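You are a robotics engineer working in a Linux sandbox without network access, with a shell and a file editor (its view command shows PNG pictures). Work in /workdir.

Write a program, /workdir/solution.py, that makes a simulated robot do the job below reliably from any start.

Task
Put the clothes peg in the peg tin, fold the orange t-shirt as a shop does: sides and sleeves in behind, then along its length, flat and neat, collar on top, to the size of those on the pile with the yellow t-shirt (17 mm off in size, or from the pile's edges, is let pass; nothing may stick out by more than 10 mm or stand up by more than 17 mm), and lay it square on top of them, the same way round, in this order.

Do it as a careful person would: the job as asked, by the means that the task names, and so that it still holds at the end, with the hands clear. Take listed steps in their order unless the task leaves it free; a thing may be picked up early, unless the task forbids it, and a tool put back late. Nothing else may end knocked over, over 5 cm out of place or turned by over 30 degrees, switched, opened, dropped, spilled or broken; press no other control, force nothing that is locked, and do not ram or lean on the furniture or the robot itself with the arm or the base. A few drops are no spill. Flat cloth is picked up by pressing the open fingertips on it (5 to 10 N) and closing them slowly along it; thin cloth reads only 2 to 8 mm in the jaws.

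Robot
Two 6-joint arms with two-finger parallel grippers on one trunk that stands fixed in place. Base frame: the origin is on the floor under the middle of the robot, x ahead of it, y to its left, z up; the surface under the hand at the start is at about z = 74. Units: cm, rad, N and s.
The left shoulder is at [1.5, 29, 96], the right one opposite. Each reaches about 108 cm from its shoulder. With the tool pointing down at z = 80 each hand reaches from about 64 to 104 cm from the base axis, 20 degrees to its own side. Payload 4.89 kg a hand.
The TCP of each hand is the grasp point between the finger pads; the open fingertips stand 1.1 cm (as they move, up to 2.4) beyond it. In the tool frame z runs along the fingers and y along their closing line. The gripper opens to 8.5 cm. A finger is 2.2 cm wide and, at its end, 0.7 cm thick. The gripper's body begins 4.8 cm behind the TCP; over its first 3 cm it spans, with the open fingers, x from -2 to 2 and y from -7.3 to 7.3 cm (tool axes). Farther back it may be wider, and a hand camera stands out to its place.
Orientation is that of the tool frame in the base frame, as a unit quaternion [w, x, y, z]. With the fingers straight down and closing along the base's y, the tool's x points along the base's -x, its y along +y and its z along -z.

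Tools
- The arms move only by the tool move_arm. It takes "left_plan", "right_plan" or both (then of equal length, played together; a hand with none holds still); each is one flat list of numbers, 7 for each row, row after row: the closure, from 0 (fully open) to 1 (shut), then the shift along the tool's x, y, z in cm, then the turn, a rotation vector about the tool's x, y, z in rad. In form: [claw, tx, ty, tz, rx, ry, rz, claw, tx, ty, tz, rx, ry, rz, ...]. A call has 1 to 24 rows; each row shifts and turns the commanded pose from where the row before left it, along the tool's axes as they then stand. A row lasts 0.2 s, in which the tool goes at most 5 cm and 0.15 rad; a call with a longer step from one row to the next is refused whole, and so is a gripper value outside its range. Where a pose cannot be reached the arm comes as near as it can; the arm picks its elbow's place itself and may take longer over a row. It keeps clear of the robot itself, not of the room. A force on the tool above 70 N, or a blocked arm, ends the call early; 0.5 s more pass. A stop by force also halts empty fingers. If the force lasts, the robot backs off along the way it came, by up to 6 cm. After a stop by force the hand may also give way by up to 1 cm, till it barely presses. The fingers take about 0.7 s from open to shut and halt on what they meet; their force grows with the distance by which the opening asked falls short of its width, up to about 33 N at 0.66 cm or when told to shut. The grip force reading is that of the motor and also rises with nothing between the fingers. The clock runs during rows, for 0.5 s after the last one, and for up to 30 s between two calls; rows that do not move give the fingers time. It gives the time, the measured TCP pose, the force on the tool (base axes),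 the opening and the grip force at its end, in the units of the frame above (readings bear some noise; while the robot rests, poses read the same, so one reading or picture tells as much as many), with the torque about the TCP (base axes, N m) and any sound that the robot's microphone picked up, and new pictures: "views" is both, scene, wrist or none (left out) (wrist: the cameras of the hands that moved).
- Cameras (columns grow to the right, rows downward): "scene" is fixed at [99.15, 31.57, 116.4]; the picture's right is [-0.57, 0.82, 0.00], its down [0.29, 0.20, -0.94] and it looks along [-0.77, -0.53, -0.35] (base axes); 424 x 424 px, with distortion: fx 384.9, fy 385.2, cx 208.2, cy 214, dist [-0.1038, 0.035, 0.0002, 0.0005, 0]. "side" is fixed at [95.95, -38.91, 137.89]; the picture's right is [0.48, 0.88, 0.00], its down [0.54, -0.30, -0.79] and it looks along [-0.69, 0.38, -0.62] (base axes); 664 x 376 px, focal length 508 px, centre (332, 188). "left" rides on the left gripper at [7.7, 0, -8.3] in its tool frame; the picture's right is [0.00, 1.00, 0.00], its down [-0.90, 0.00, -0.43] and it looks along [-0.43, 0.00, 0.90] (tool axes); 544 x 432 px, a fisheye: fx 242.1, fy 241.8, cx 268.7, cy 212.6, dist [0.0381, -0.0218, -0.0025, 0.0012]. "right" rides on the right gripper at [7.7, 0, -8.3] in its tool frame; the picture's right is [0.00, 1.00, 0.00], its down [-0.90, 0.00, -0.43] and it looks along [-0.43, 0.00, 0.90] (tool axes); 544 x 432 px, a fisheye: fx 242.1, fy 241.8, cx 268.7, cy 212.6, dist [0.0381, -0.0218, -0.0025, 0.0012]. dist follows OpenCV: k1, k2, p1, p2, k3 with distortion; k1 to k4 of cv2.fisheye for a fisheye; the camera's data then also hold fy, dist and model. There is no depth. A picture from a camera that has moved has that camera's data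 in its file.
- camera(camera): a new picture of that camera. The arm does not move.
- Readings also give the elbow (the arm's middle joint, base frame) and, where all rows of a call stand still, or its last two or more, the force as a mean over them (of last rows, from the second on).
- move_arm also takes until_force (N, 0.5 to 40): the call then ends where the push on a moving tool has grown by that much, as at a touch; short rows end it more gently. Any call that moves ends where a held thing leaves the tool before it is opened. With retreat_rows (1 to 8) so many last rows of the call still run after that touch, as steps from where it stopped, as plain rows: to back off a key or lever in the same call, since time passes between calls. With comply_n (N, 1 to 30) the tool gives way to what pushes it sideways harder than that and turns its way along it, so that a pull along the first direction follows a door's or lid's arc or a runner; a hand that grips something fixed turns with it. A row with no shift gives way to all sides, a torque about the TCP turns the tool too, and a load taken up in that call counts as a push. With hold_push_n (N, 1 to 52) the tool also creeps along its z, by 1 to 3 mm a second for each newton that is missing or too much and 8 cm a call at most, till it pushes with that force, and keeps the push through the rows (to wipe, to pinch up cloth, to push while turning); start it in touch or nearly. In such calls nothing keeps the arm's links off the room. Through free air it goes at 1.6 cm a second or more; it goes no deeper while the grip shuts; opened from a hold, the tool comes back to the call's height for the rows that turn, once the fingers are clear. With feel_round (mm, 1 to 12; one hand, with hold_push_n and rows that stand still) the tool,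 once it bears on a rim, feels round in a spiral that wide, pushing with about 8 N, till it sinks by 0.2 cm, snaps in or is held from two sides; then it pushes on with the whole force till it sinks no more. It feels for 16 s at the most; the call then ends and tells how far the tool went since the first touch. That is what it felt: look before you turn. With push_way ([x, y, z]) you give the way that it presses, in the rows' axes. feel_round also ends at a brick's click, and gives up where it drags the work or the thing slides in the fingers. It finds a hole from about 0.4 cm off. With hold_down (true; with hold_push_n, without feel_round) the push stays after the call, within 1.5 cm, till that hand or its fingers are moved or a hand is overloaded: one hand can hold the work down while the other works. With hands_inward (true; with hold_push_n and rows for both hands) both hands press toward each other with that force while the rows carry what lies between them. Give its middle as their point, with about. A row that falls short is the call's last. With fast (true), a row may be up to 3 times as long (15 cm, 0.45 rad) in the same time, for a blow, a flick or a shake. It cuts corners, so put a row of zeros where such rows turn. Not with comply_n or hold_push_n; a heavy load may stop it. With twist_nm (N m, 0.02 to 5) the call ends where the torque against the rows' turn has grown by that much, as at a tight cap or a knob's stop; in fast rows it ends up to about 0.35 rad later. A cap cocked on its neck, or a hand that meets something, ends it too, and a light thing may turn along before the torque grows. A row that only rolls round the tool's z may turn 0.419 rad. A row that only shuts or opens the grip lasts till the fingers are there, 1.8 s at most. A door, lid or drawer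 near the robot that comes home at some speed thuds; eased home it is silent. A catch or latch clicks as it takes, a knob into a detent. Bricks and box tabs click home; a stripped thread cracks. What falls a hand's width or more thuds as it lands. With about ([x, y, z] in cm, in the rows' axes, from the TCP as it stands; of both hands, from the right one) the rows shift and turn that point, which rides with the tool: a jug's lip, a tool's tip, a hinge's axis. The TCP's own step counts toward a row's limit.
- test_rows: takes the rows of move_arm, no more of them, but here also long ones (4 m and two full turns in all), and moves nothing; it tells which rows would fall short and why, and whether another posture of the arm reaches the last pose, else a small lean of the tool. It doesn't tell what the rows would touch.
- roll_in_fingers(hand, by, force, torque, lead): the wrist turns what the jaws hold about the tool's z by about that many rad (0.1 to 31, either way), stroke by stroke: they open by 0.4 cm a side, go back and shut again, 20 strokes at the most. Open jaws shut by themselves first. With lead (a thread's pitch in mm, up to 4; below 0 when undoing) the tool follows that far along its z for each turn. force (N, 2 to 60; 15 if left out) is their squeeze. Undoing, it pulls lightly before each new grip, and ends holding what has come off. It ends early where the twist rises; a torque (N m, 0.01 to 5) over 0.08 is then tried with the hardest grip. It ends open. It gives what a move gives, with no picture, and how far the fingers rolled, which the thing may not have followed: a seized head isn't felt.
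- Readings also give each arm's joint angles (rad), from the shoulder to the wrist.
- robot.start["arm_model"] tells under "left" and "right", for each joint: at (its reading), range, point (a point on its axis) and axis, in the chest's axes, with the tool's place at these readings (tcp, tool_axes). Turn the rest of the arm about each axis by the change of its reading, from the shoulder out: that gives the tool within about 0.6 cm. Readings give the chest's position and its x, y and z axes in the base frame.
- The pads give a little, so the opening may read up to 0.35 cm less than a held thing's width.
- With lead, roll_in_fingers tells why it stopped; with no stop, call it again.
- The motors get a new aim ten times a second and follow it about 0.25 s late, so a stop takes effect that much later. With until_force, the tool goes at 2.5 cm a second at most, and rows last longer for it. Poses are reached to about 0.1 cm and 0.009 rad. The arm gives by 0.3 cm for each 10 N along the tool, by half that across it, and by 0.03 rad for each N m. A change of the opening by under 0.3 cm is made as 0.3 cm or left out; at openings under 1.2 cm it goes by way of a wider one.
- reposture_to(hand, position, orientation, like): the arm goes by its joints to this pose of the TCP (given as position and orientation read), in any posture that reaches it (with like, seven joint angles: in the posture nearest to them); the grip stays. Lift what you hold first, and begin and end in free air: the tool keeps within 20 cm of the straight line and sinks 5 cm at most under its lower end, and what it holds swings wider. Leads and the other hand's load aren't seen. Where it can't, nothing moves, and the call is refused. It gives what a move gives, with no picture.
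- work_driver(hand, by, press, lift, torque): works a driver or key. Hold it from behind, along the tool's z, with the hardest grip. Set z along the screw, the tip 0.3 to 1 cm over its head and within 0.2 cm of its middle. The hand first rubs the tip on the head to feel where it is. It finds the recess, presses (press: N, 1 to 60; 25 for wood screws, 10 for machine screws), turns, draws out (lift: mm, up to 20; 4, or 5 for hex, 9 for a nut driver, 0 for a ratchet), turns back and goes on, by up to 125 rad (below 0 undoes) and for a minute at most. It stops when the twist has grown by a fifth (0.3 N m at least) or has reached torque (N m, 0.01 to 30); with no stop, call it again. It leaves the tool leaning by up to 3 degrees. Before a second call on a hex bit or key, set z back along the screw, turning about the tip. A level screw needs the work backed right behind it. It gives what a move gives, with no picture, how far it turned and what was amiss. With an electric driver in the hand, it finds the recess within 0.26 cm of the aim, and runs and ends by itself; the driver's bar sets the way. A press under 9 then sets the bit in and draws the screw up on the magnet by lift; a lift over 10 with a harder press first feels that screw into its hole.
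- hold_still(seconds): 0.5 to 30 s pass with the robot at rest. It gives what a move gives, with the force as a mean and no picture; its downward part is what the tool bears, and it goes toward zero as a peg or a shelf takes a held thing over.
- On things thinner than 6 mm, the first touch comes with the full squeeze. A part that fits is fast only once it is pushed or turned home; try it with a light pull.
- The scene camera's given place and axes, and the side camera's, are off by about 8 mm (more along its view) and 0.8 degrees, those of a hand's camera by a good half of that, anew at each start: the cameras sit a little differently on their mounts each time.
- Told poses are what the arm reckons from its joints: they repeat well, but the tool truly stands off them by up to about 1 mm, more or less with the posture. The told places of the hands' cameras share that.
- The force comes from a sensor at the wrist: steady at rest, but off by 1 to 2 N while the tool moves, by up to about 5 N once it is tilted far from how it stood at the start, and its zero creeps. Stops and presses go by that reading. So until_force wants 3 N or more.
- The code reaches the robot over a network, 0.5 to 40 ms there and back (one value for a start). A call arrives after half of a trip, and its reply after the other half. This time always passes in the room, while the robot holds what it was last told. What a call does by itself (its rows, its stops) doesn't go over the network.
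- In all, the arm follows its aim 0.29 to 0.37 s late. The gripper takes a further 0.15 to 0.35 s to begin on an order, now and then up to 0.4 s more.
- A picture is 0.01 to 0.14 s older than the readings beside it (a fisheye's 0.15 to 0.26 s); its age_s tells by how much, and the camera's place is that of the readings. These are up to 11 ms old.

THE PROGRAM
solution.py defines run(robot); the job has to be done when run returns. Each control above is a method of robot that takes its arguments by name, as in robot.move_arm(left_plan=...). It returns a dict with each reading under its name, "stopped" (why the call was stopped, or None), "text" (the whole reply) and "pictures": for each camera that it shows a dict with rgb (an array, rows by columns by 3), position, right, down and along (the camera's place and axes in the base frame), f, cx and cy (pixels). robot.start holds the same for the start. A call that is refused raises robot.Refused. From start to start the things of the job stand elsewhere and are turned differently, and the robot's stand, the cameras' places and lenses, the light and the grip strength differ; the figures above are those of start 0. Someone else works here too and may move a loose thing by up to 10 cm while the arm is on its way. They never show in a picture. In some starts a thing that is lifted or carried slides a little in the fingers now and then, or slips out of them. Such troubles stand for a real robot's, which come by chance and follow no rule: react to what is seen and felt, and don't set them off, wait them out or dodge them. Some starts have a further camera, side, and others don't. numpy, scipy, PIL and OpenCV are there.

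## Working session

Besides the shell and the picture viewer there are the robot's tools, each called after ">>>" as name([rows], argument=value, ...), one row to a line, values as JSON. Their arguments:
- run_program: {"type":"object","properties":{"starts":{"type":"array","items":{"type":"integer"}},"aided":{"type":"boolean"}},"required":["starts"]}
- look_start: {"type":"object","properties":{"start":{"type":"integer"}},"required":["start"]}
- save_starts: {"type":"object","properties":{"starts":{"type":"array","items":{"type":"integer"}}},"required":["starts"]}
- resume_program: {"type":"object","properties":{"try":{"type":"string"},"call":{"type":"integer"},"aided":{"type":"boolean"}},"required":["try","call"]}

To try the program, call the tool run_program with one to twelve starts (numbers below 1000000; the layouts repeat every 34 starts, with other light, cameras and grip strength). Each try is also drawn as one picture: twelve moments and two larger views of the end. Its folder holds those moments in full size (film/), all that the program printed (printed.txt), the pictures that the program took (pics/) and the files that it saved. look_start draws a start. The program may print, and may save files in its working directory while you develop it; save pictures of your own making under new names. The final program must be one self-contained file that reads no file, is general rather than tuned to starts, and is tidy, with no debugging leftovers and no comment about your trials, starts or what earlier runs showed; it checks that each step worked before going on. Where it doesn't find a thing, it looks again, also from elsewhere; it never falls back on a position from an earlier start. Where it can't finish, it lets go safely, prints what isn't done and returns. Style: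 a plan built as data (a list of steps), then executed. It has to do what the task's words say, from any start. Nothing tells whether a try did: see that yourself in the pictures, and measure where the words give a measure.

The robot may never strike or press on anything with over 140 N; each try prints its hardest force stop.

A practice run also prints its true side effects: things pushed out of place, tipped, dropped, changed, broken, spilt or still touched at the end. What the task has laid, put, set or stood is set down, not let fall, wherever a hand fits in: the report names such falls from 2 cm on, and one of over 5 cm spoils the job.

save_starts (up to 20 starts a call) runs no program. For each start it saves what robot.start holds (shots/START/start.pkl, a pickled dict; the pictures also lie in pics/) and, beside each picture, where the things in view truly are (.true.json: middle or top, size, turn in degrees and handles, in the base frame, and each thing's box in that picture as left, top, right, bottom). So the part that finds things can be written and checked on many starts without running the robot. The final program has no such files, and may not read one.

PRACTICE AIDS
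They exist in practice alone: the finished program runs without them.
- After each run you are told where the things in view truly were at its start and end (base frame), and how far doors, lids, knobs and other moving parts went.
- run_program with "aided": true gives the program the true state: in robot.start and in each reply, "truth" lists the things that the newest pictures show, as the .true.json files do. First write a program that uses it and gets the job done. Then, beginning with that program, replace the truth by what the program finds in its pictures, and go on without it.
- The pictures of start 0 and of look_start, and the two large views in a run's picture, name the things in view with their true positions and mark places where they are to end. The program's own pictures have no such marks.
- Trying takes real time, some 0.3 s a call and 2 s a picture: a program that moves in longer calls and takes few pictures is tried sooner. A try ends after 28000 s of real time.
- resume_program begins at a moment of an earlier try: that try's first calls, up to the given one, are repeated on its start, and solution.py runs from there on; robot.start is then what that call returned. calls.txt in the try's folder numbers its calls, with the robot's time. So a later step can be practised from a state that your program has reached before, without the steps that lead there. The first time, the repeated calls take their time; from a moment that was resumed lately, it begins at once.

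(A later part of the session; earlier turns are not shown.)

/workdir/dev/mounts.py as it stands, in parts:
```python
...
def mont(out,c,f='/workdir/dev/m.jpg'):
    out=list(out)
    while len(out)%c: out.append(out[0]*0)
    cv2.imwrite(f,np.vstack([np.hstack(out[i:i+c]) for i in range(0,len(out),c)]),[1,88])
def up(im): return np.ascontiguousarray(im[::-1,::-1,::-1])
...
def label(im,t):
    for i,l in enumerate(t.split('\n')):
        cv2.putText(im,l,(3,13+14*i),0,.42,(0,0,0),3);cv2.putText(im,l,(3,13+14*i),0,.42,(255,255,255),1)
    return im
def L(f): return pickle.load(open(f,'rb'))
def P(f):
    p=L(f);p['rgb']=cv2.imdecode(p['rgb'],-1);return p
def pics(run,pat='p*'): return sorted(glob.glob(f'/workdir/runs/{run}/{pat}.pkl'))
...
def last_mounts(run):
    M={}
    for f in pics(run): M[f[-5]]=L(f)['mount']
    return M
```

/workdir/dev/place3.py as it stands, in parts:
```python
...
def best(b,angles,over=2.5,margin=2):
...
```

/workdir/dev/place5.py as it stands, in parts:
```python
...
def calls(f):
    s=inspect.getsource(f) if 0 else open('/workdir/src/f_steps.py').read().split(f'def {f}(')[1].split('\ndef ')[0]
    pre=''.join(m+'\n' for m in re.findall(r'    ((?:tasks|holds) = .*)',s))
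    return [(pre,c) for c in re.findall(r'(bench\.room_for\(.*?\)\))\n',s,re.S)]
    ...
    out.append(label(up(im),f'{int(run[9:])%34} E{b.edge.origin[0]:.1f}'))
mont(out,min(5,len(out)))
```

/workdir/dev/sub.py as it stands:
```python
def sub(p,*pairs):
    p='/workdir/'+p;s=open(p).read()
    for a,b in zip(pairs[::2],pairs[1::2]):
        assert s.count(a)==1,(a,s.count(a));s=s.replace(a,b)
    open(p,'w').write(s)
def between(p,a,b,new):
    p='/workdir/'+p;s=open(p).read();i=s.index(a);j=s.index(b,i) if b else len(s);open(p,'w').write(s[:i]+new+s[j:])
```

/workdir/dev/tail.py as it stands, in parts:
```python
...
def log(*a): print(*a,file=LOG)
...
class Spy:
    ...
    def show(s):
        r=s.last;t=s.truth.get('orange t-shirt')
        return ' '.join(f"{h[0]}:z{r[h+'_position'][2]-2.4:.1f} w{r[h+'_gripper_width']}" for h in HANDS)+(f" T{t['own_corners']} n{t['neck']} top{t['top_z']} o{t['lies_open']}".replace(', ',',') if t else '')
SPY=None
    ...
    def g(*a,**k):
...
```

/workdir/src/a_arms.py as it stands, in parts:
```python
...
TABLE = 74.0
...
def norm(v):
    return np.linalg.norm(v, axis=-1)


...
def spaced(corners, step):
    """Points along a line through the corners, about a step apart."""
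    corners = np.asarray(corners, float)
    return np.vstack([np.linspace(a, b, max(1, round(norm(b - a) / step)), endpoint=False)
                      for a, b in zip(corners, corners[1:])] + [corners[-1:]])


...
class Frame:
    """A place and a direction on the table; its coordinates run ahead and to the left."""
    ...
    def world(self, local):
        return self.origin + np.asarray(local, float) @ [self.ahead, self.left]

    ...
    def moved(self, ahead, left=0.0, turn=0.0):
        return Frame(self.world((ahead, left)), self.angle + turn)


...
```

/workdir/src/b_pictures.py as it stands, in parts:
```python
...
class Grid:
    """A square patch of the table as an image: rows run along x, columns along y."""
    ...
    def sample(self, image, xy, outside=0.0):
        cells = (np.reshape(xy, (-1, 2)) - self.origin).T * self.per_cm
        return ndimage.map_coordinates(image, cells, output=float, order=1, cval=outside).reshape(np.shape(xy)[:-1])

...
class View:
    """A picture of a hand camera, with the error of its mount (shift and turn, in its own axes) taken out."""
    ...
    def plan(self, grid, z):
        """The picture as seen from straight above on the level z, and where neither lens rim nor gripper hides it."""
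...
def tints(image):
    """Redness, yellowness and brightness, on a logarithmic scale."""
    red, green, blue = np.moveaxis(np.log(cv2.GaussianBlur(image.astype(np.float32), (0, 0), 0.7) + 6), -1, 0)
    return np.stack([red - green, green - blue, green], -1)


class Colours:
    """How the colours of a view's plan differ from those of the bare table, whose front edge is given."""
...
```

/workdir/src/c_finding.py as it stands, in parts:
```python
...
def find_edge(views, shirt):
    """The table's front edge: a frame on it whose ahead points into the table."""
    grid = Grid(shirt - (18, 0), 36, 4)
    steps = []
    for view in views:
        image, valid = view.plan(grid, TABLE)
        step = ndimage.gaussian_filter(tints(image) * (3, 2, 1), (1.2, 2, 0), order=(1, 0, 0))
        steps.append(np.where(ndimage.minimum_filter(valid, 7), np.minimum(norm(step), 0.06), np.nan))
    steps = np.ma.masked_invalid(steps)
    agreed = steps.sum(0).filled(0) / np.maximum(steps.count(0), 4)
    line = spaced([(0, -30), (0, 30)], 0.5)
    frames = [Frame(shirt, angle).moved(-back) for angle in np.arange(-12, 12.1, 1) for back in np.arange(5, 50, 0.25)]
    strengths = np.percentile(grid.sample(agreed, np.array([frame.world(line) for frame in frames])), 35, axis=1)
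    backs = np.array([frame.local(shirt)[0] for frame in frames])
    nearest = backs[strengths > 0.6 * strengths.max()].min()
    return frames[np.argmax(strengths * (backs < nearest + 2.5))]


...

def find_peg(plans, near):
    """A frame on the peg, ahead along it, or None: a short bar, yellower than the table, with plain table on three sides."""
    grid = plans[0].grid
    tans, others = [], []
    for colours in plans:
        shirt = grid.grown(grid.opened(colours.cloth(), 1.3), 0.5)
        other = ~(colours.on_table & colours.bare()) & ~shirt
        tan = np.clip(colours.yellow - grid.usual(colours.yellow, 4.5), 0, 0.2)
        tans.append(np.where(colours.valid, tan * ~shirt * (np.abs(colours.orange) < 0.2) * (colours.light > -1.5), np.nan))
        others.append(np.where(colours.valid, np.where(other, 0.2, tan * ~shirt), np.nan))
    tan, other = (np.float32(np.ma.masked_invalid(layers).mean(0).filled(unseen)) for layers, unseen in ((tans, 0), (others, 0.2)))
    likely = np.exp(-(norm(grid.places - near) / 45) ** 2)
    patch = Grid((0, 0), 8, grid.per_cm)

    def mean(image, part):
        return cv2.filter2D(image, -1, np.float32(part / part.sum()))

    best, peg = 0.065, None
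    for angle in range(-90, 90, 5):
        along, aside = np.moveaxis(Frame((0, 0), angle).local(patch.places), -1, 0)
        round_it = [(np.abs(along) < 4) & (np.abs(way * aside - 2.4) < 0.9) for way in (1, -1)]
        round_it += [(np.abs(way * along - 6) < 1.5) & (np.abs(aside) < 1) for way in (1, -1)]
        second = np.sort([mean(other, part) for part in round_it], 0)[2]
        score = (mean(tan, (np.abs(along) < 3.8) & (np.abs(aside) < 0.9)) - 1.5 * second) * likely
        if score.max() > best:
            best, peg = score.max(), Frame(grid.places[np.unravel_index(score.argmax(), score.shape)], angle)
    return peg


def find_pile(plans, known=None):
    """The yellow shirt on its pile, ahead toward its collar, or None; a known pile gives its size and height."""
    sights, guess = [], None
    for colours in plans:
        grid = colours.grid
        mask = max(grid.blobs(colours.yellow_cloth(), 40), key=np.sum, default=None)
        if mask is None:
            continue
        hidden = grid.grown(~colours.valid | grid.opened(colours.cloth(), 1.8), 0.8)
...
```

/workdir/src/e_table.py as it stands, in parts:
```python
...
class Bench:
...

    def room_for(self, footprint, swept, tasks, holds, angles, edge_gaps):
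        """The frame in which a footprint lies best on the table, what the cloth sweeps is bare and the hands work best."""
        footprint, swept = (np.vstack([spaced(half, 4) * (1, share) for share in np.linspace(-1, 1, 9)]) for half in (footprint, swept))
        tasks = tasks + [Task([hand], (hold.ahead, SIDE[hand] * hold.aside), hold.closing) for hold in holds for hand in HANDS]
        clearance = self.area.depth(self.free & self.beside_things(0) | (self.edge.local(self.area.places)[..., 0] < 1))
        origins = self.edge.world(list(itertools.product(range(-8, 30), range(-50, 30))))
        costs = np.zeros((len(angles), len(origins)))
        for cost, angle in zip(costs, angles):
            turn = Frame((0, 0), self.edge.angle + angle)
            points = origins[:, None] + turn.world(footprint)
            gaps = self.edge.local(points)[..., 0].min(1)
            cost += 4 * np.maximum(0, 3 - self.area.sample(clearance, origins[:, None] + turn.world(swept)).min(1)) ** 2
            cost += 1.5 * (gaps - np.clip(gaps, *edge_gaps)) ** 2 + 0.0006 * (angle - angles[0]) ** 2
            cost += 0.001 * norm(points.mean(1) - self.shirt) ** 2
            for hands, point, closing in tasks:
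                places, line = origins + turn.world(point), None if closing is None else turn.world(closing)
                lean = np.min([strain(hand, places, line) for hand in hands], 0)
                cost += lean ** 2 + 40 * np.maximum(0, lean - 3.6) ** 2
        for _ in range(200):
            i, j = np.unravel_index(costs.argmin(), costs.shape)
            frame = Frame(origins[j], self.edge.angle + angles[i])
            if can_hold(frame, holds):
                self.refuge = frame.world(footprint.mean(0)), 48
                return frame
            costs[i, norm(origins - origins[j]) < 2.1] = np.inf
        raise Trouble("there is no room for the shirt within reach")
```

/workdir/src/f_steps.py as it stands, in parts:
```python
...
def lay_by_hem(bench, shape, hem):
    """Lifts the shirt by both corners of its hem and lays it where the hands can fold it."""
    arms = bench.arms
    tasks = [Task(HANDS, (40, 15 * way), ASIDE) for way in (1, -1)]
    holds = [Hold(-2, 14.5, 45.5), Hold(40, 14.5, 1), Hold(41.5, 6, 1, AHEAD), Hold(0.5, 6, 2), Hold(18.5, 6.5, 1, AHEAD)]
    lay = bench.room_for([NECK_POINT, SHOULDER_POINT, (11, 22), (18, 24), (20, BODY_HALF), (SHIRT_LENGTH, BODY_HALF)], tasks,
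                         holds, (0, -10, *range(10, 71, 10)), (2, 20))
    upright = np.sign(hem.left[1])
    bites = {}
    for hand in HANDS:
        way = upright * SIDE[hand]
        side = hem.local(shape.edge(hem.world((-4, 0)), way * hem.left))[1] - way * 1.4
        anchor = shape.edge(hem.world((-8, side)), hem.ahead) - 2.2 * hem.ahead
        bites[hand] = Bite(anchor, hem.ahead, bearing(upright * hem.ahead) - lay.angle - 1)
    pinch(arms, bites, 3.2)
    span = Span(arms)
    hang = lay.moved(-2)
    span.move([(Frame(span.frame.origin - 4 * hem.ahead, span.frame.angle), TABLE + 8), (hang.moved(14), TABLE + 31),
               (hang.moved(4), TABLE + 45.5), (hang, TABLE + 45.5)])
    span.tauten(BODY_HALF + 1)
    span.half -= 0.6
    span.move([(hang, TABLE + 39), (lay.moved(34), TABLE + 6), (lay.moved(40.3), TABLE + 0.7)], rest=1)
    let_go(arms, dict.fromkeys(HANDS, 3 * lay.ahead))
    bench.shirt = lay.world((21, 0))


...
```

```bash
cd /workdir; python3 - <<'E'
exec(open('dev/sub.py').read())
sub('src/e_table.py',
'''    def room_for(self, footprint, swept, tasks, holds, angles, edge_gaps):
        """The frame in which a footprint lies best on the table, what the cloth sweeps is bare and the hands work best."""
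        footprint, swept = (np.vstack([spaced(half, 4) * (1, share) for share in np.linspace(-1, 1, 9)]) for half in (footprint, swept))
''','''    def room_for(self, footprint, tasks, holds, angles, edge_gaps, brushed=()):
        """The frame in which the hands work best and a footprint lies best on the bare table.

        The footprint, and what the cloth brushes on its way there, are given by their left halves."""
        footprint, swept = (np.vstack([spaced(half, 4) * (1, share) for share in np.linspace(-1, 1, 9)])
                            for half in (footprint, [*footprint, *brushed]))
''')
sub('src/e_table.py','(footprint, [*footprint, *brushed])','(footprint, [*brushed, *footprint[1:]] if brushed else footprint)')
sub('src/e_table.py','''        footprint, swept = (np.vstack([spaced(half, 4) * (1, share) for share in np.linspace(-1, 1, 9)])
                            for half in (footprint, [*brushed, *footprint[1:]] if brushed else footprint))
''','''        def filled(half):
            return np.vstack([spaced(half, 4) * (1, share) for share in np.linspace(-1, 1, 9)])

        footprint, swept = filled(footprint), np.vstack([filled(footprint), filled(brushed or footprint)])
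''')
sub('src/f_steps.py','(0, -10, *range(10, 71, 10)), (2, 20))','(0, -10, *range(10, 71, 10)), (2, 20), [(-4, 18), (11, 19)])')
s=open('dev/place5.py').read()
s=s.replace('''r'(bench\\.room_for\\(.*?\\)\\))\\n\'''','''r'(bench\\.room_for\\(.*?[\\)\\]]\\))\\n\'''').replace('mont(out,min(5,len(out)))','mont(out,min(6,len(out)))')
open('dev/place5.py','w').write(s)
E
python3 - <<'E' > /tmp/lays.txt
import glob
d={}
for f in sorted(glob.glob('/workdir/runs/*/state*_2.st')):
    r=f.split('/')[-2]
    if r[:3]>='039': d[int(r[9:])%34]=r
print(*[d[k] for k in sorted(d)])
E
cat /tmp/lays.txt; python3 dev/place5.py $(cat /tmp/lays.txt)
```

```text
046_start340 046_start342 039_start241 046_start345 046_start346 046_start347 040_start280 041_start315 041_start317 046_start352 049_start455 040_start286 049_start457 041_start322 049_start459 049_start460 041_start325 049_start462 049_start463 049_start464 049_start465 049_start466 049_start467 039_start264 049_start469 046_start368 046_start369 040_start302 049_start473 040_start304 039_start271
0 [ 54. -13.]-90 [ 37. -38.]10 [ 45. -39.]20 [[(0, 20), (0, 0)], [(0, 0), (0, 0)]] 3.3
2 [ 55. -13.]-90 [ 34. -30.]0 [ 48. -48.]40 [[(0, 4), (0, 0)], [(0, 4), (0, 4)]] 3.6
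3 [ 44. -19.]-80 [ 24. -31.]-5 [ 39. -33.]10 [[(0, 16), (0, 0)], [(0, 0), (0, 0)]] 3.2
5 [51. -9.]-90 [ 31. -28.]5 [ 46. -33.]20 [[(0, 16), (0, 0)], [(0, 0), (0, 0)]] 3.2
6 [55. -3.]-90 [ 36. -23.]5 [ 53. -40.]60 [[(0, 4), (0, 4)], [(0, 4), (0, 8)]] 3.5
7 [ 50. -15.]-90 [ 32. -38.]10 [ 45. -40.]20 [[(8, 20), (0, 0)], [(0, 0), (0, 0)]] 2.4
8 [71.  0.]-90 [ 50. -17.]-5 [ 61. -34.]40 [[(0, 24), (16, 24)], [(0, 0), (0, 0)]] 2.2
9 [ 49. -15.]-90 [ 32. -37.]10 [ 41. -35.]10 [[(8, 24), (0, 0)], [(0, 0), (0, 0)]] 2.2
11 [ 50. -23.]-89 [ 30. -39.]-4 [ 49. -45.]31 [[(8, 16), (0, 0)], [(0, 4), (0, 0)]] 2.1
12 [44. -5.]-80 [ 26. -20.]-5 [ 43. -28.]20 [[(0, 0), (0, 0)], [(0, 0), (0, 0)]] 2.8
13 [51. -9.]-90 [ 30. -22.]-5 [ 43. -31.]20 [[(0, 4), (0, 0)], [(0, 0), (0, 0)]] 2.8
14 [ 61. -12.]-90 [ 42. -34.]10 [ 48. -34.]20 [[(0, 20), (0, 0)], [(0, 0), (0, 0)]] 2.2
15 [71.  9.]-90 [50. -7.]-5 [53. -2.]0 [[(16, 24), (-8, 24)], [(0, 0), (0, 0)]] 2.0
16 [ 64. -14.]-90 [ 45. -28.]-5 [ 59. -48.]50 [[(0, 8), (0, 0)], [(0, 8), (0, 4)]] 2.5
17 [ 54. -14.]-90 [ 37. -37.]10 [ 44. -39.]20 [[(0, 20), (0, 0)], [(0, 0), (0, 0)]] 2.4
18 [51. -9.]-90 [ 32. -31.]10 [ 45. -31.]20 [[(0, 8), (0, 0)], [(0, 0), (0, 0)]] 2.9
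19 [ 61. -18.]-90 [ 40. -32.]-5 [ 55. -52.]40 [[(0, 24), (0, 0)], [(0, 16), (0, 0)]] 2.0
20 [ 78. -19.]-70 [ 59. -41.]10 [ 69. -52.]50 [[(0, 36), (8, 20)], [(0, 32), (0, 0)]] 2.1
21 [ 46. -23.]-91 [ 26. -37.]-6 [ 37. -43.]9 [[(8, 32), (0, 0)], [(0, 0), (0, 0)]] 3.0
22 [ 44. -18.]-81 [ 26. -31.]-6 [ 48. -40.]29 [[(0, 16), (0, 0)], [(0, 0), (0, 0)]] 2.6
23 [ 46. -17.]-90 [ 24. -33.]-5 [ 40. -36.]20 [[(0, 8), (0, 0)], [(0, 0), (0, 0)]] 3.2
24 [46. -7.]-90 [ 27. -29.]10 [ 44. -33.]20 [[(0, 12), (0, 0)], [(0, 0), (0, 0)]] 2.8
25 [70. 21.]-90 [49.  4.]0 [54.  0.]0 [[(8, 32), (-16, 28)], [(0, 0), (0, 0)]] 2.9
26 [66. -0.]-90 [ 44. -14.]0 [ 55. -29.]30 [[(0, 12), (16, 12)], [(0, 0), (0, 0)]] 2.4
27 [ 45. -13.]-89 [ 27. -35.]11 [ 49. -39.]31 [[(0, 8), (0, 0)], [(0, 0), (0, 0)]] 2.7
28 [ 59. -15.]-90 [ 39. -29.]-5 [ 50. -38.]20 [[(8, 32), (0, 0)], [(0, 0), (0, 0)]] 2.5
29 [ 59. -18.]-89 [ 40. -41.]6 [ 49. -51.]41 [[(0, 12), (0, 0)], [(0, 8), (0, 0)]] 2.6
30 [46. -3.]-90 [ 27. -25.]10 [ 38. -25.]10 [[(0, 4), (0, 0)], [(0, 0), (0, 0)]] 2.9
31 [83.  1.]-70 [ 63. -22.]0 [ 70. -42.]50 [[(0, 24), (24, 28)], [(0, 16), (0, 0)]] 1.8
32 [76.  1.]-90 [ 57. -21.]10 [ 67. -41.]50 [[(-8, 24), (16, 24)], [(0, 8), (0, 0)]] 2.0
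33 [44. -5.]-81 [ 26. -24.]4 [ 43. -27.]19 [[(0, 0), (0, 0)], [(0, 0), (0, 0)]] 3.0
```

View /workdir/dev/m.jpg

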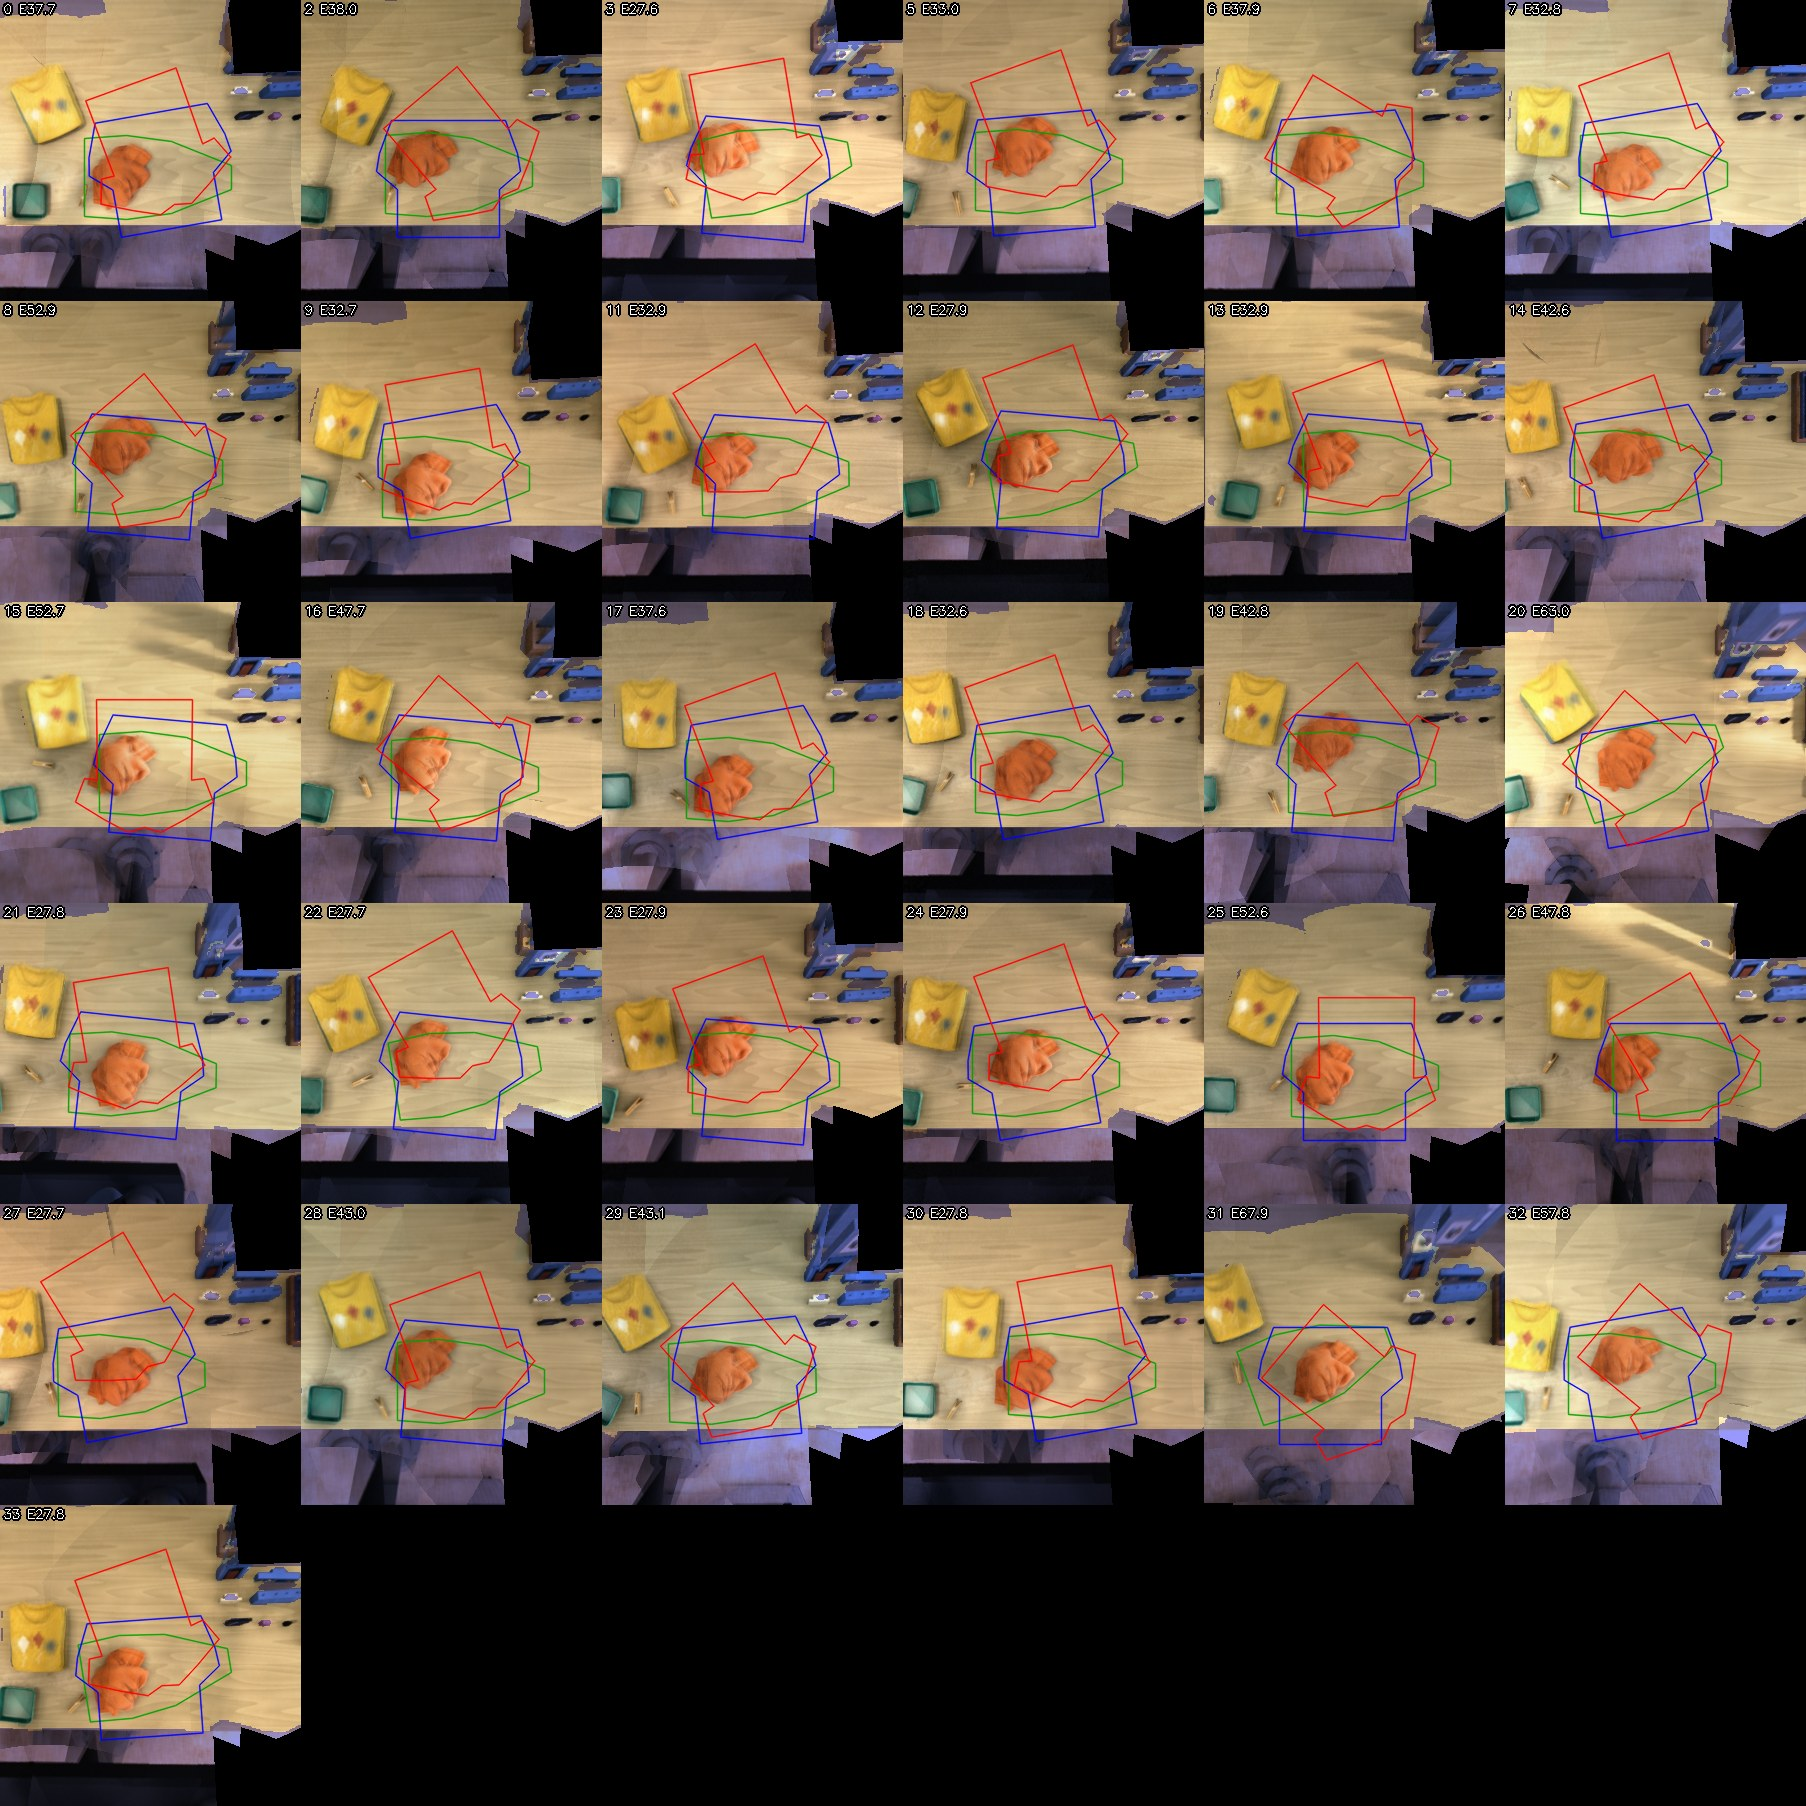

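```bash
cd /workdir; sed -n '1,/== 2/p' runs/049_start465/log.txt | cut -c1-200 | head -70; for r in 457 467; do sed -n '/== 8/,/== 9/p' runs/049_start$r/log.txt | cut -c1-220; done; cat > dev/t.py <<'E'
exec(open('/workdir/dev/mounts.py').read())
out=[]
for f in pics('049_start465')[2:14]:
    p=P(f);v=View(p,last_mounts('049_start465')[f[-5]]);G=Grid((38,6),16,8);im,ok=v.plan(G,75);im=im.copy();im[~ok]//=2;out.append(label(up(im),f.split('/')[-1]))
mont(out,6)
E
python3 dev/t.py
```

```text
variant 1
1798440726.4236395
== 0 find the things on the table
[0] 0.0s survey
   pic p01_survey_l
   pic p02_survey_r
   pic p03_survey_l
   pic p04_survey_l
   pic p05_survey_l
   pic p06_survey_r
   pic p07_survey_r
   pic p08_survey_r
   calibrated_mounts -> {l:[0.64, 0.33, 0.46, 0.01, 0.0, 0.01] r:[0.22, 0.13, 0.06, 0.0, 0.01, 0.0]}
   find_edge -> F([49.3, -23.0],2.0)
   find_pile -> P(F([59.4, 1.9],11.8),[21.4, 17.8, 77.9])
   find_tin -> F([37.1, 18.0],77.5)
   find_peg -> None
   pic p09_survey_r
   find_peg -> None
   pic p10_survey_r
   find_peg -> None
   pic p11_survey_l
   find_peg -> None
   pic p12_survey_r
   find_peg -> None
   pic p13_survey_r
   find_peg -> None
   pic p14_survey_r
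   find_peg -> None
   TROUBLE in survey the clothes peg is not to be seen
[26] 92.3s set_down
  [26] 92.3s let_go {l:(0 0)} 4.20
       l:z110.9 w4.24 r:z111.3 w8.53 T[[47.3,-22.7,74.1],[54.5,-21.8,74.1],[60.2,-32.0,74.1],[49.7,-14.5,74.1]] n[63.6,-24.4,74.5] top85.1 o0.21
  [29] 104.7s let_go {r:(0 0)} 4.20
       l:z104.0 w4.24 r:z118.3 w4.21 T[[47.3,-22.7,74.1],[54.5,-21.8,74.1],[60.2,-32.0,74.1],[49.7,-14.5,74.1]] n[63.6,-24.4,74.5] top85.1 o0.21
== 0 find the things on the table
[32] 111.4s survey
   pic p15_survey_l
   pic p16_survey_r
   pic p17_survey_l
   pic p18_survey_l
   pic p19_survey_l
   pic p20_survey_r
   pic p21_survey_r
   pic p22_survey_r
   calibrated_mounts -> {l:[0.61, 0.33, 0.39, 0.01, 0.0, 0.0] r:[0.26, 0.19, 0.04, 0.0, 0.01, -0.0]}
   find_edge -> F([27.9, -22.8],0.0)
   find_pile -> P(F([59.2, 1.9],12.2),[21.5, 17.9, 77.9])
   find_tin -> F([36.9, 18.0],77.5)
   find_peg -> None
   pic p23_survey_r
   find_peg -> None
   pic p24_survey_r
   find_peg -> None
   pic p25_survey_l
   find_peg -> F([35.6, 6.7],-45.0)
== 1 put the peg in the tin
[52] 172.1s put_peg_in_tin
   pic p26_put_peg_in__l
   find_tin -> F([37.1, 18.3],77.5)
   peg_is_in_tin -> False
  [54] 182.9s take_peg
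     pic p27_put_peg_in_-take_peg_l
     find_peg -> F([35.6, 6.6],-45.0)
     pic p28_put_peg_in_-take_peg_l
     find_peg -> F([35.0, 7.2],-40.0)
   pic p29_put_peg_in__l
   find_tin -> F([37.1, 18.3],77.0)
  [66] 205.1s let_go {l:(0 0)} 3.40
       l:z81.8 w3.41 r:z104.1 w8.53 T[[47.3,-22.7,74.1],[54.5,-21.8,74.1],[60.2,-32.0,74.1],[49.7,-14.5,74.1]] n[63.6,-24.4,74.5] top85.1 o0.21
== 8 bring the pile within reach
[151] 301.6s draw_pile_near
   pic p26_draw_pile_n_l
   find_pile -> P(F([90.0, 26.6],10.3),[21.8, 16.7, 78.2])
   shortfall -> [-7.54, -5.02]
   shortfall -> [-7.54, -5.02]
TXT 156 stopped in row 11 (left hand): the force on the tool changed[-1.0, -0.5, 2.8][0.0, -0.6, -0.5][88.94, 25.82, 79.44][62.06, -16.12, 106.46]
   pic p27_draw_pile_n_l
   find_pile -> P(F([82.2, 21.5],12.7),[21.8, 16.7, 78.2])
 shortfall -> [-0.22, -0.15]
[160] 317.2s set_down
  [160] 317.2s let_go {l:(0 0)} 4.20
       l:z112.3 w4.24 r:z104.1 w8.52 T[[71.8,-30.1,74.6],[71.5,-29.9,74.9],[69.3,-15.9,75.6],[75.3,-24.8,74.6]] n[71.8,-31.3,74.2] top79.0 o0.21
  [163] 322.1s let_go {r:(0 0)} 4.20
       l:z104.0 w4.24 r:z111.1 w4.2 T[[71.8,-30.1,74.6],[71.5,-29.9,74.9],[69.3,-15.9,75.6],[75.3,-24.8,74.6]] n[71.8,-31.3,74.2] top79.0 o0.21
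== 8 bring the pile within reach
[166] 327.3s draw_pile_near
   pic p28_draw_pile_n_l
   find_pile -> P(F([82.2, 21.5],12.6),[21.8, 16.7, 78.2])
   shortfall -> [-0.17, -0.11]
   shortfall -> [-0.17, -0.11]
TXT 171 stopped in row 11 (left hand): the force on the tool changed[-1.4, -0.8, 1.8][0.4, -0.5, -0.4][81.33, 20.86, 79.56][62.07, -21.13, 106.53]
   pic p29_draw_pile_n_l
   find_pile -> P(F([81.5, 21.1],13.3),[21.8, 16.7, 78.2])
 shortfall -> [-0.0, -0.0]
== 9 lay the shirt on the pile
== 8 bring the pile within reach
[135] 266.0s draw_pile_near
   pic p25_draw_pile_n_l
   find_pile -> P(F([91.8, 35.0],-22.2),[21.8, 17.9, 77.5])
   shortfall -> [-6.87, -4.87]
   shortfall -> [-6.87, -4.87]
TXT 140 stopped in row 10 (left hand): the force on the tool changed[-0.7, 0.2, 1.2][0.0, -0.1, 0.4][91.21, 34.15, 79.47][61.97, -16.08, 106.24]
   pic p26_draw_pile_n_l
   find_pile -> P(F([86.7, 31.0],-26.5),[21.8, 17.9, 77.5])
 shortfall -> [-0.76, -0.54]
[144] 280.8s set_down
  [144] 280.8s let_go {l:(0 0)} 4.20
       l:z112.4 w4.2 r:z103.8 w8.52 T[[53.4,-1.5,74.3],[52.9,-2.2,74.5],[61.7,3.3,76.6],[63.0,-5.1,74.4]] n[54.2,-1.3,74.2] top78.4 o0.24
  [147] 286.1s let_go {r:(0 0)} 4.20
       l:z104.0 w4.2 r:z110.8 w4.2 T[[53.4,-1.5,74.3],[52.9,-2.2,74.5],[61.7,3.3,76.6],[63.0,-5.1,74.4]] n[54.2,-1.3,74.2] top78.4 o0.24
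== 8 bring the pile within reach
[150] 290.9s draw_pile_near
   pic p27_draw_pile_n_l
   find_pile -> P(F([86.8, 31.0],-26.4),[21.8, 17.9, 77.5])
   shortfall -> [-0.83, -0.58]
   shortfall -> [-0.83, -0.58]
TXT 155 stopped in row 10 (left hand): the force on the tool changed[-0.8, -0.2, 3.7][0.2, 0.6, 0.0][85.89, 30.4, 79.32][61.98, -16.08, 106.21]
   pic p28_draw_pile_n_l
   find_pile -> P(F([84.4, 29.5],-26.2),[21.8, 17.9, 77.5])
 shortfall -> [-0.0, -0.0]
== 9 lay the shirt on the pile
```

View /workdir/dev/m.jpg

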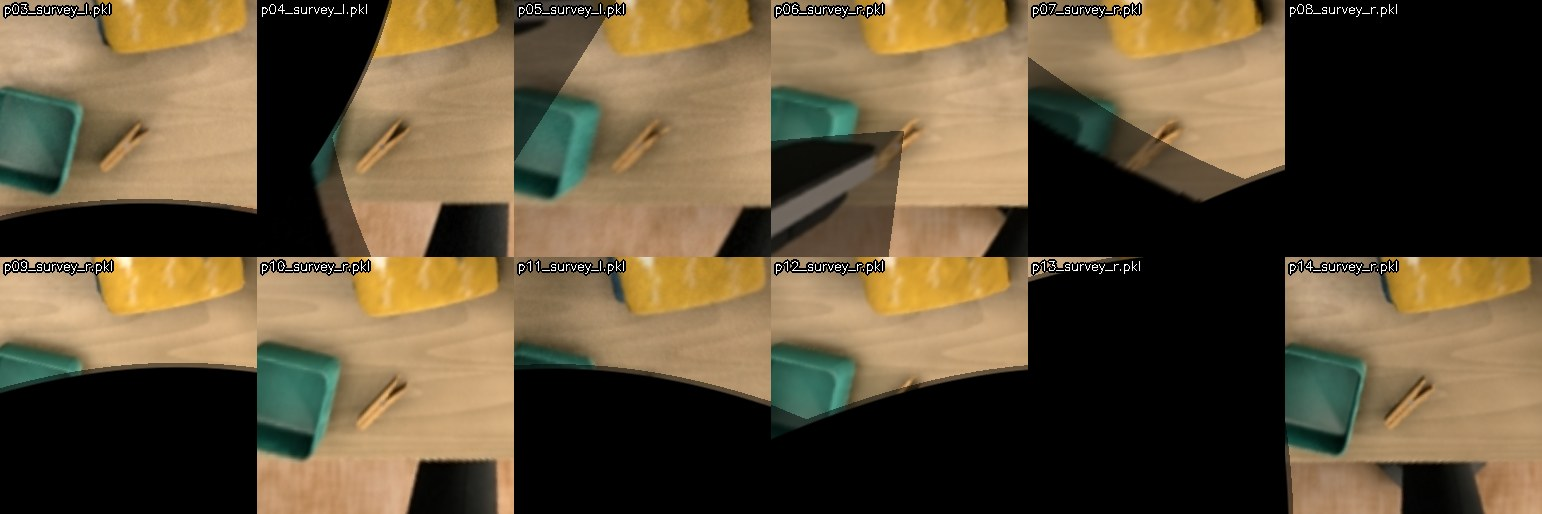

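```bash
cd /workdir; cat > dev/sv.py <<'E'
exec(open('/workdir/dev/mounts.py').read());import re
def surveys(least='037'):
    for d in sorted(glob.glob('/workdir/runs/*_start*')):
        run=d.split('/')[-1]
        if run[:3]<least: continue
        fs=pics(run,'p0[3-8]_survey*')
        if len(fs)<6 or len(pics(run))<10: continue
        ps=[P(f) for f in fs];M=last_mounts(run);later=L(pics(run)[-1])
        if M.get('l') is None or M.get('r') is None: continue
        yield run,[View(p,M[f[-5]]) for p,f in zip(ps,fs)],L(pics(run)[8])['shirt'],Frame(*later['edge']),ps[-1]['truth']
def edge_strengths(views,shirt):
    grid = Grid(shirt - (18, 0), 36, 4)
    steps = []
    for view in views:
        image, valid = view.plan(grid, TABLE)
        step = ndimage.gaussian_filter(tints(image) * (3, 2, 1), (1.2, 2, 0), order=(1, 0, 0))
        steps.append(np.where(ndimage.minimum_filter(valid, 7), np.minimum(norm(step), 0.06), np.nan))
    steps = np.ma.masked_invalid(steps)
    agreed = steps.sum(0).filled(0) / np.maximum(steps.count(0), 4)
    line = spaced([(0, -30), (0, 30)], 0.5)
    backs=np.arange(5, 50, 0.25)
    S=np.array([[np.percentile(grid.sample(agreed,Frame(shirt,a).moved(-b).world(line)),35) for b in backs] for a in np.arange(-12,12.1,1)])
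    return shirt[0]-backs,S.max(0),agreed,steps
E
cat > dev/t.py <<'E'
exec(open('/workdir/dev/sv.py').read())
ims=[]
for run,views,shirt,edge,T in surveys('039'):
    x,S,ag,st=edge_strengths(views,shirt);E=edge.origin[0];near=abs(x-E)<1.5
    r=S[x>E+3].max()/S[near].max()
    print(run,round(E,1),'true %.4f inner %.4f outer %.4f ratio %.2f'%(S[near].max(),S[x>E+3].max(),S[x<E-3].max() if (x<E-3).any() else 0,r))
    ims.append((r,label(up(np.repeat(np.uint8(np.clip(ag/.04,0,1)*255)[...,None],3,2)),run)))
mont([i for r,i in sorted(ims,key=lambda t:-t[0])[:8]],4)
E
python3 dev/t.py
```

```text
039_start241 27.6 true 0.0450 inner 0.0175 outer 0.0300 ratio 0.39
039_start246 52.8 true 0.0380 inner 0.0175 outer 0.0156 ratio 0.46
039_start257 43.1 true 0.0450 inner 0.0179 outer 0.0172 ratio 0.40
039_start264 47.8 true 0.0450 inner 0.0157 outer 0.0206 ratio 0.35
039_start268 27.6 true 0.0450 inner 0.0165 outer 0.0300 ratio 0.37
039_start271 27.8 true 0.0420 inner 0.0219 outer 0.0300 ratio 0.52
040_start280 52.9 true 0.0404 inner 0.0195 outer 0.0207 ratio 0.48
040_start286 42.6 true 0.0393 inner 0.0136 outer 0.0300 ratio 0.35
040_start288 47.7 true 0.0450 inner 0.0155 outer 0.0210 ratio 0.35
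040_start293 27.7 true 0.0576 inner 0.0178 outer 0.0450 ratio 0.31
040_start302 27.8 true 0.0582 inner 0.0165 outer 0.0450 ratio 0.28
040_start304 57.8 true 0.0388 inner 0.0139 outer 0.0169 ratio 0.36
041_start315 32.7 true 0.0582 inner 0.0152 outer 0.0300 ratio 0.26
041_start317 32.9 true 0.0472 inner 0.0194 outer 0.0300 ratio 0.41
041_start322 47.7 true 0.0450 inner 0.0147 outer 0.0170 ratio 0.33
041_start325 42.8 true 0.0360 inner 0.0157 outer 0.0177 ratio 0.44
041_start327 28.1 true 0.0600 inner 0.0189 outer 0.0445 ratio 0.31
041_start335 43.0 true 0.0501 inner 0.0158 outer 0.0300 ratio 0.31
046_start340 37.7 true 0.0517 inner 0.0213 outer 0.0300 ratio 0.41
046_start342 38.0 true 0.0431 inner 0.0123 outer 0.0300 ratio 0.29
046_start345 33.0 true 0.0361 inner 0.0137 outer 0.0300 ratio 0.38
046_start346 37.9 true 0.0449 inner 0.0124 outer 0.0300 ratio 0.28
046_start347 32.8 true 0.0509 inner 0.0223 outer 0.0300 ratio 0.44
046_start352 27.9 true 0.0416 inner 0.0211 outer 0.0300 ratio 0.51
046_start355 52.7 true 0.0499 inner 0.0140 outer 0.0219 ratio 0.28
046_start360 62.8 true 0.0325 inner 0.0122 outer 0.0153 ratio 0.38
046_start361 28.0 true 0.0450 inner 0.0188 outer 0.0300 ratio 0.42
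046_start365 52.8 true 0.0555 inner 0.0190 outer 0.0238 ratio 0.34
046_start368 43.0 true 0.0396 inner 0.0127 outer 0.0155 ratio 0.32
046_start369 43.1 true 0.0440 inner 0.0155 outer 0.0277 ratio 0.35
048_start389 52.6 true 0.0424 inner 0.0133 outer 0.0205 ratio 0.31
048_start394 62.7 true 0.0408 inner 0.0150 outer 0.0154 ratio 0.37
048_start399 52.8 true 0.0469 inner 0.0189 outer 0.0219 ratio 0.40
048_start405 67.9 true 0.0450 inner 0.0105 outer 0.0160 ratio 0.23
048_start428 62.5 true 0.0450 inner 0.0125 outer 0.0150 ratio 0.28
048_start439 67.9 true 0.0450 inner 0.0134 outer 0.0166 ratio 0.30
049_start455 32.9 true 0.0434 inner 0.0195 outer 0.0300 ratio 0.45
049_start457 52.7 true 0.0478 inner 0.0147 outer 0.0186 ratio 0.31
049_start459 37.6 true 0.0580 inner 0.0180 outer 0.0300 ratio 0.31
049_start460 32.6 true 0.0517 inner 0.0162 outer 0.0300 ratio 0.31
049_start462 63.0 true 0.0450 inner 0.0184 outer 0.0160 ratio 0.41
049_start463 27.8 true 0.0536 inner 0.0169 outer 0.0398 ratio 0.31
049_start464 27.7 true 0.0418 inner 0.0142 outer 0.0300 ratio 0.34
049_start465 27.9 true 0.0325 inner 0.0215 outer 0.0300 ratio 0.66
049_start466 27.9 true 0.0407 inner 0.0200 outer 0.0300 ratio 0.49
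049_start467 52.6 true 0.0521 inner 0.0184 outer 0.0211 ratio 0.35
049_start469 27.7 true 0.0499 inner 0.0187 outer 0.0427 ratio 0.37
049_start473 67.9 true 0.0404 inner 0.0159 outer 0.0159 ratio 0.39
```

View /workdir/dev/m.jpg

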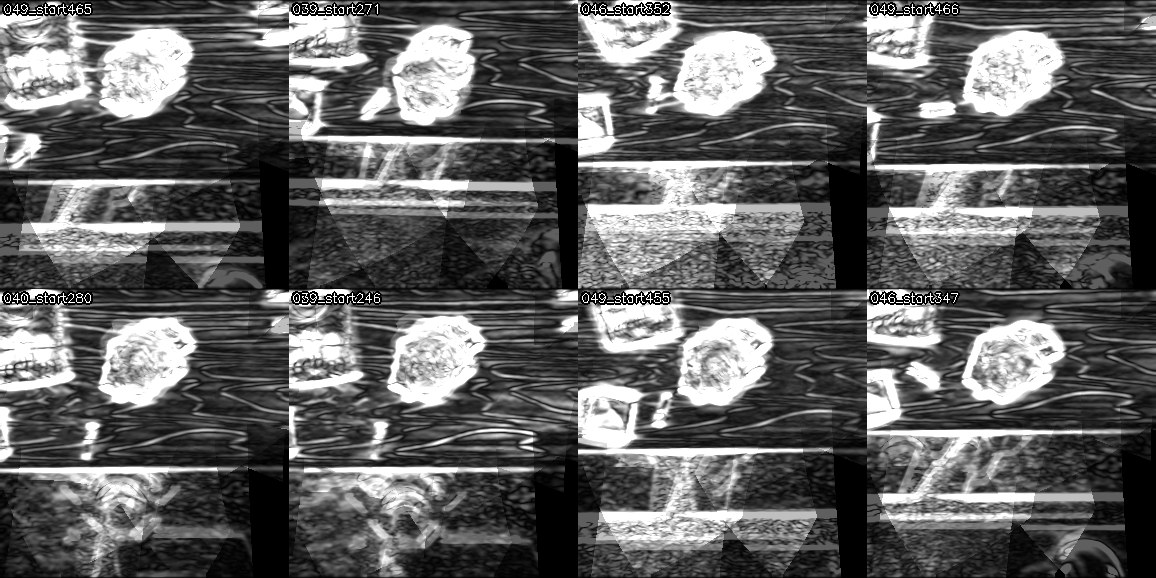

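```bash
cd /workdir; cat > dev/t.py <<'E'
exec(open('/workdir/dev/sv.py').read())
R=[];data=[]
for run,views,shirt,edge,T in surveys('039'):
    x,S,ag,st=edge_strengths(views,shirt);E=edge.origin[0]
    grid = Grid(shirt - (18, 0), 36, 4);line = spaced([(0, -30), (0, 30)], 0.5);backs=np.arange(5,50,.25)
    V=np.array([grid.sample(ag,np.array([Frame(shirt,a).moved(-b).world(line) for b in backs])) for a in np.arange(-12,12.1,1)])
    row=[shirt[0]-E]
    for q in(35,25,15):
        S=np.percentile(V,q,axis=2).max(0);t=S[abs(x-E)<1.5].max();row+=[S[x>E+3].max()/t,S[(x>E+3)&(backs>9)].max(initial=0)/t,S[x<E-3].max()/t]
    R.append(row)
    pg=T.get('clothes peg') or next((v for k,v in T.items() if 'peg' in k and 'tin' not in k),None)
    data.append((run,[(v.picture,v.position,v.axes) for v in views[:4]],shirt,(edge.origin,edge.angle),pg))
R=np.array(R);print(R.min(0));print(np.sort(R,0)[-3:]);print(data[0][-1]);pickle.dump(data,open('/tmp/pegs.pkl','wb'))
E
python3 dev/t.py
```

```text
[13.75  0.23  0.17  0.33  0.22  0.17  0.28  0.18  0.14  0.21]
[[27.45  0.51  0.4   0.83  0.43  0.35  0.91  0.63  0.48  1.32]
 [28.    0.52  0.44  0.86  0.47  0.37  0.92  0.64  0.54  1.49]
 [28.25  0.66  0.48  0.92  0.58  0.43  1.08  0.69  0.55  1.67]]
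None
```

```bash
cd /workdir; python3 - <<'E'
exec(open('dev/sub.py').read())
sub('src/c_finding.py','np.arange(5, 50, 0.25)','np.arange(10, 50, 0.25)',', 35, axis=1)',', 30, axis=1)','strengths > 0.6 * strengths.max()','strengths > 0.62 * strengths.max()')
E
cat > dev/pegq.py <<'E'
exec(open('/workdir/dev/sv.py').read())
src=open('/workdir/src/c_finding.py').read();src=src[src.index('def find_peg'):src.index('def find_pile')]
src=src.replace('    best, peg =','    ALL=[]\n    best, peg =').replace('        if score.max() > best','        ALL.append(score)\n        if score.max() > best').replace('return peg','return peg,np.max(ALL,0),tan,other')
exec(src);rows=[]
def judge(plans,near,true):
    peg,S,tan,other=find_peg(plans,near);g=plans[0].grid;m=norm(g.places-true)<2;far=norm(g.places-true)>5
    return S[m].max(),S[far].max(),g,tan,other,S
for run,views,shirt,edge,T in surveys('039'):
    s=open(f'/workdir/runs/{run}/log.txt').read();m=re.findall(r'find_peg -> F\(\[(.*?), (.*?)\]',s)
    if not m: continue
    true=np.array(m[0],float);grid=Grid(edge.world((25,15)),42,4)
    plans=[Colours(v,edge,grid,75) for v in views[:4]];a,b,g,tan,other,S=judge(plans,shirt,true);txt=f'{run} survey {a:.3f}/{b:.3f}'
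    for f in pics(run,'p*take_peg*')[:2]:
        p=P(f);v=View(p,p['mount'],p['reading'][('left' if f[-5]=='l' else 'right')+'_gripper_width']);t=np.array(m[-1],float)
        if norm(t-true)<2: c,d,*_=judge([Colours(v,edge,Grid(t,24,6),75)],t,t);txt+=f'  {c:.3f}/{d:.3f}'
    print(txt);G=Grid(true,9,10);im=views[0].plan(G,75)[0];c=Colours(views[0],edge,G,75)
    ch=[np.repeat(np.uint8(np.clip(x,0,1)*255)[...,None],3,2) for x in (.5+c.red*2,.5+c.yellow*2,.5+c.light,G.sample(tan[0:0].sum()+np.zeros((2,2)),G.places)*0+g.sample(tan,G.places)*5,g.sample(other,G.places)*5)]
    rows.append((a,[label(up(im),f'{run[9:]} {a:.3f}')]+[up(x) for x in ch]))
mont(sum((r for a,r in sorted(rows,key=lambda t:t[0])[:6]),[]),6)
E
python3 dev/pegq.py
```

```text
Traceback (most recent call last):
  File "/workdir/dev/pegq.py", line 15, in <module>
    if norm(t-true)<2: c,d,*_=judge([Colours(v,edge,Grid(t,24,6),75)],t,t);txt+=f'  {c:.3f}/{d:.3f}'
                              ~~~~~^^^^^^^^^^^^^^^^^^^^^^^^^^^^^^^^^^^^^^^
  File "/workdir/dev/pegq.py", line 6, in judge
    peg,S,tan,other=find_peg(plans,near);g=plans[0].grid;m=norm(g.places-true)<2;far=norm(g.places-true)>5
                    ~~~~~~~~^^^^^^^^^^^^
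  File "<string>", line 30, in find_peg
ValueError: zero-size array to reduction operation maximum which has no identity
```

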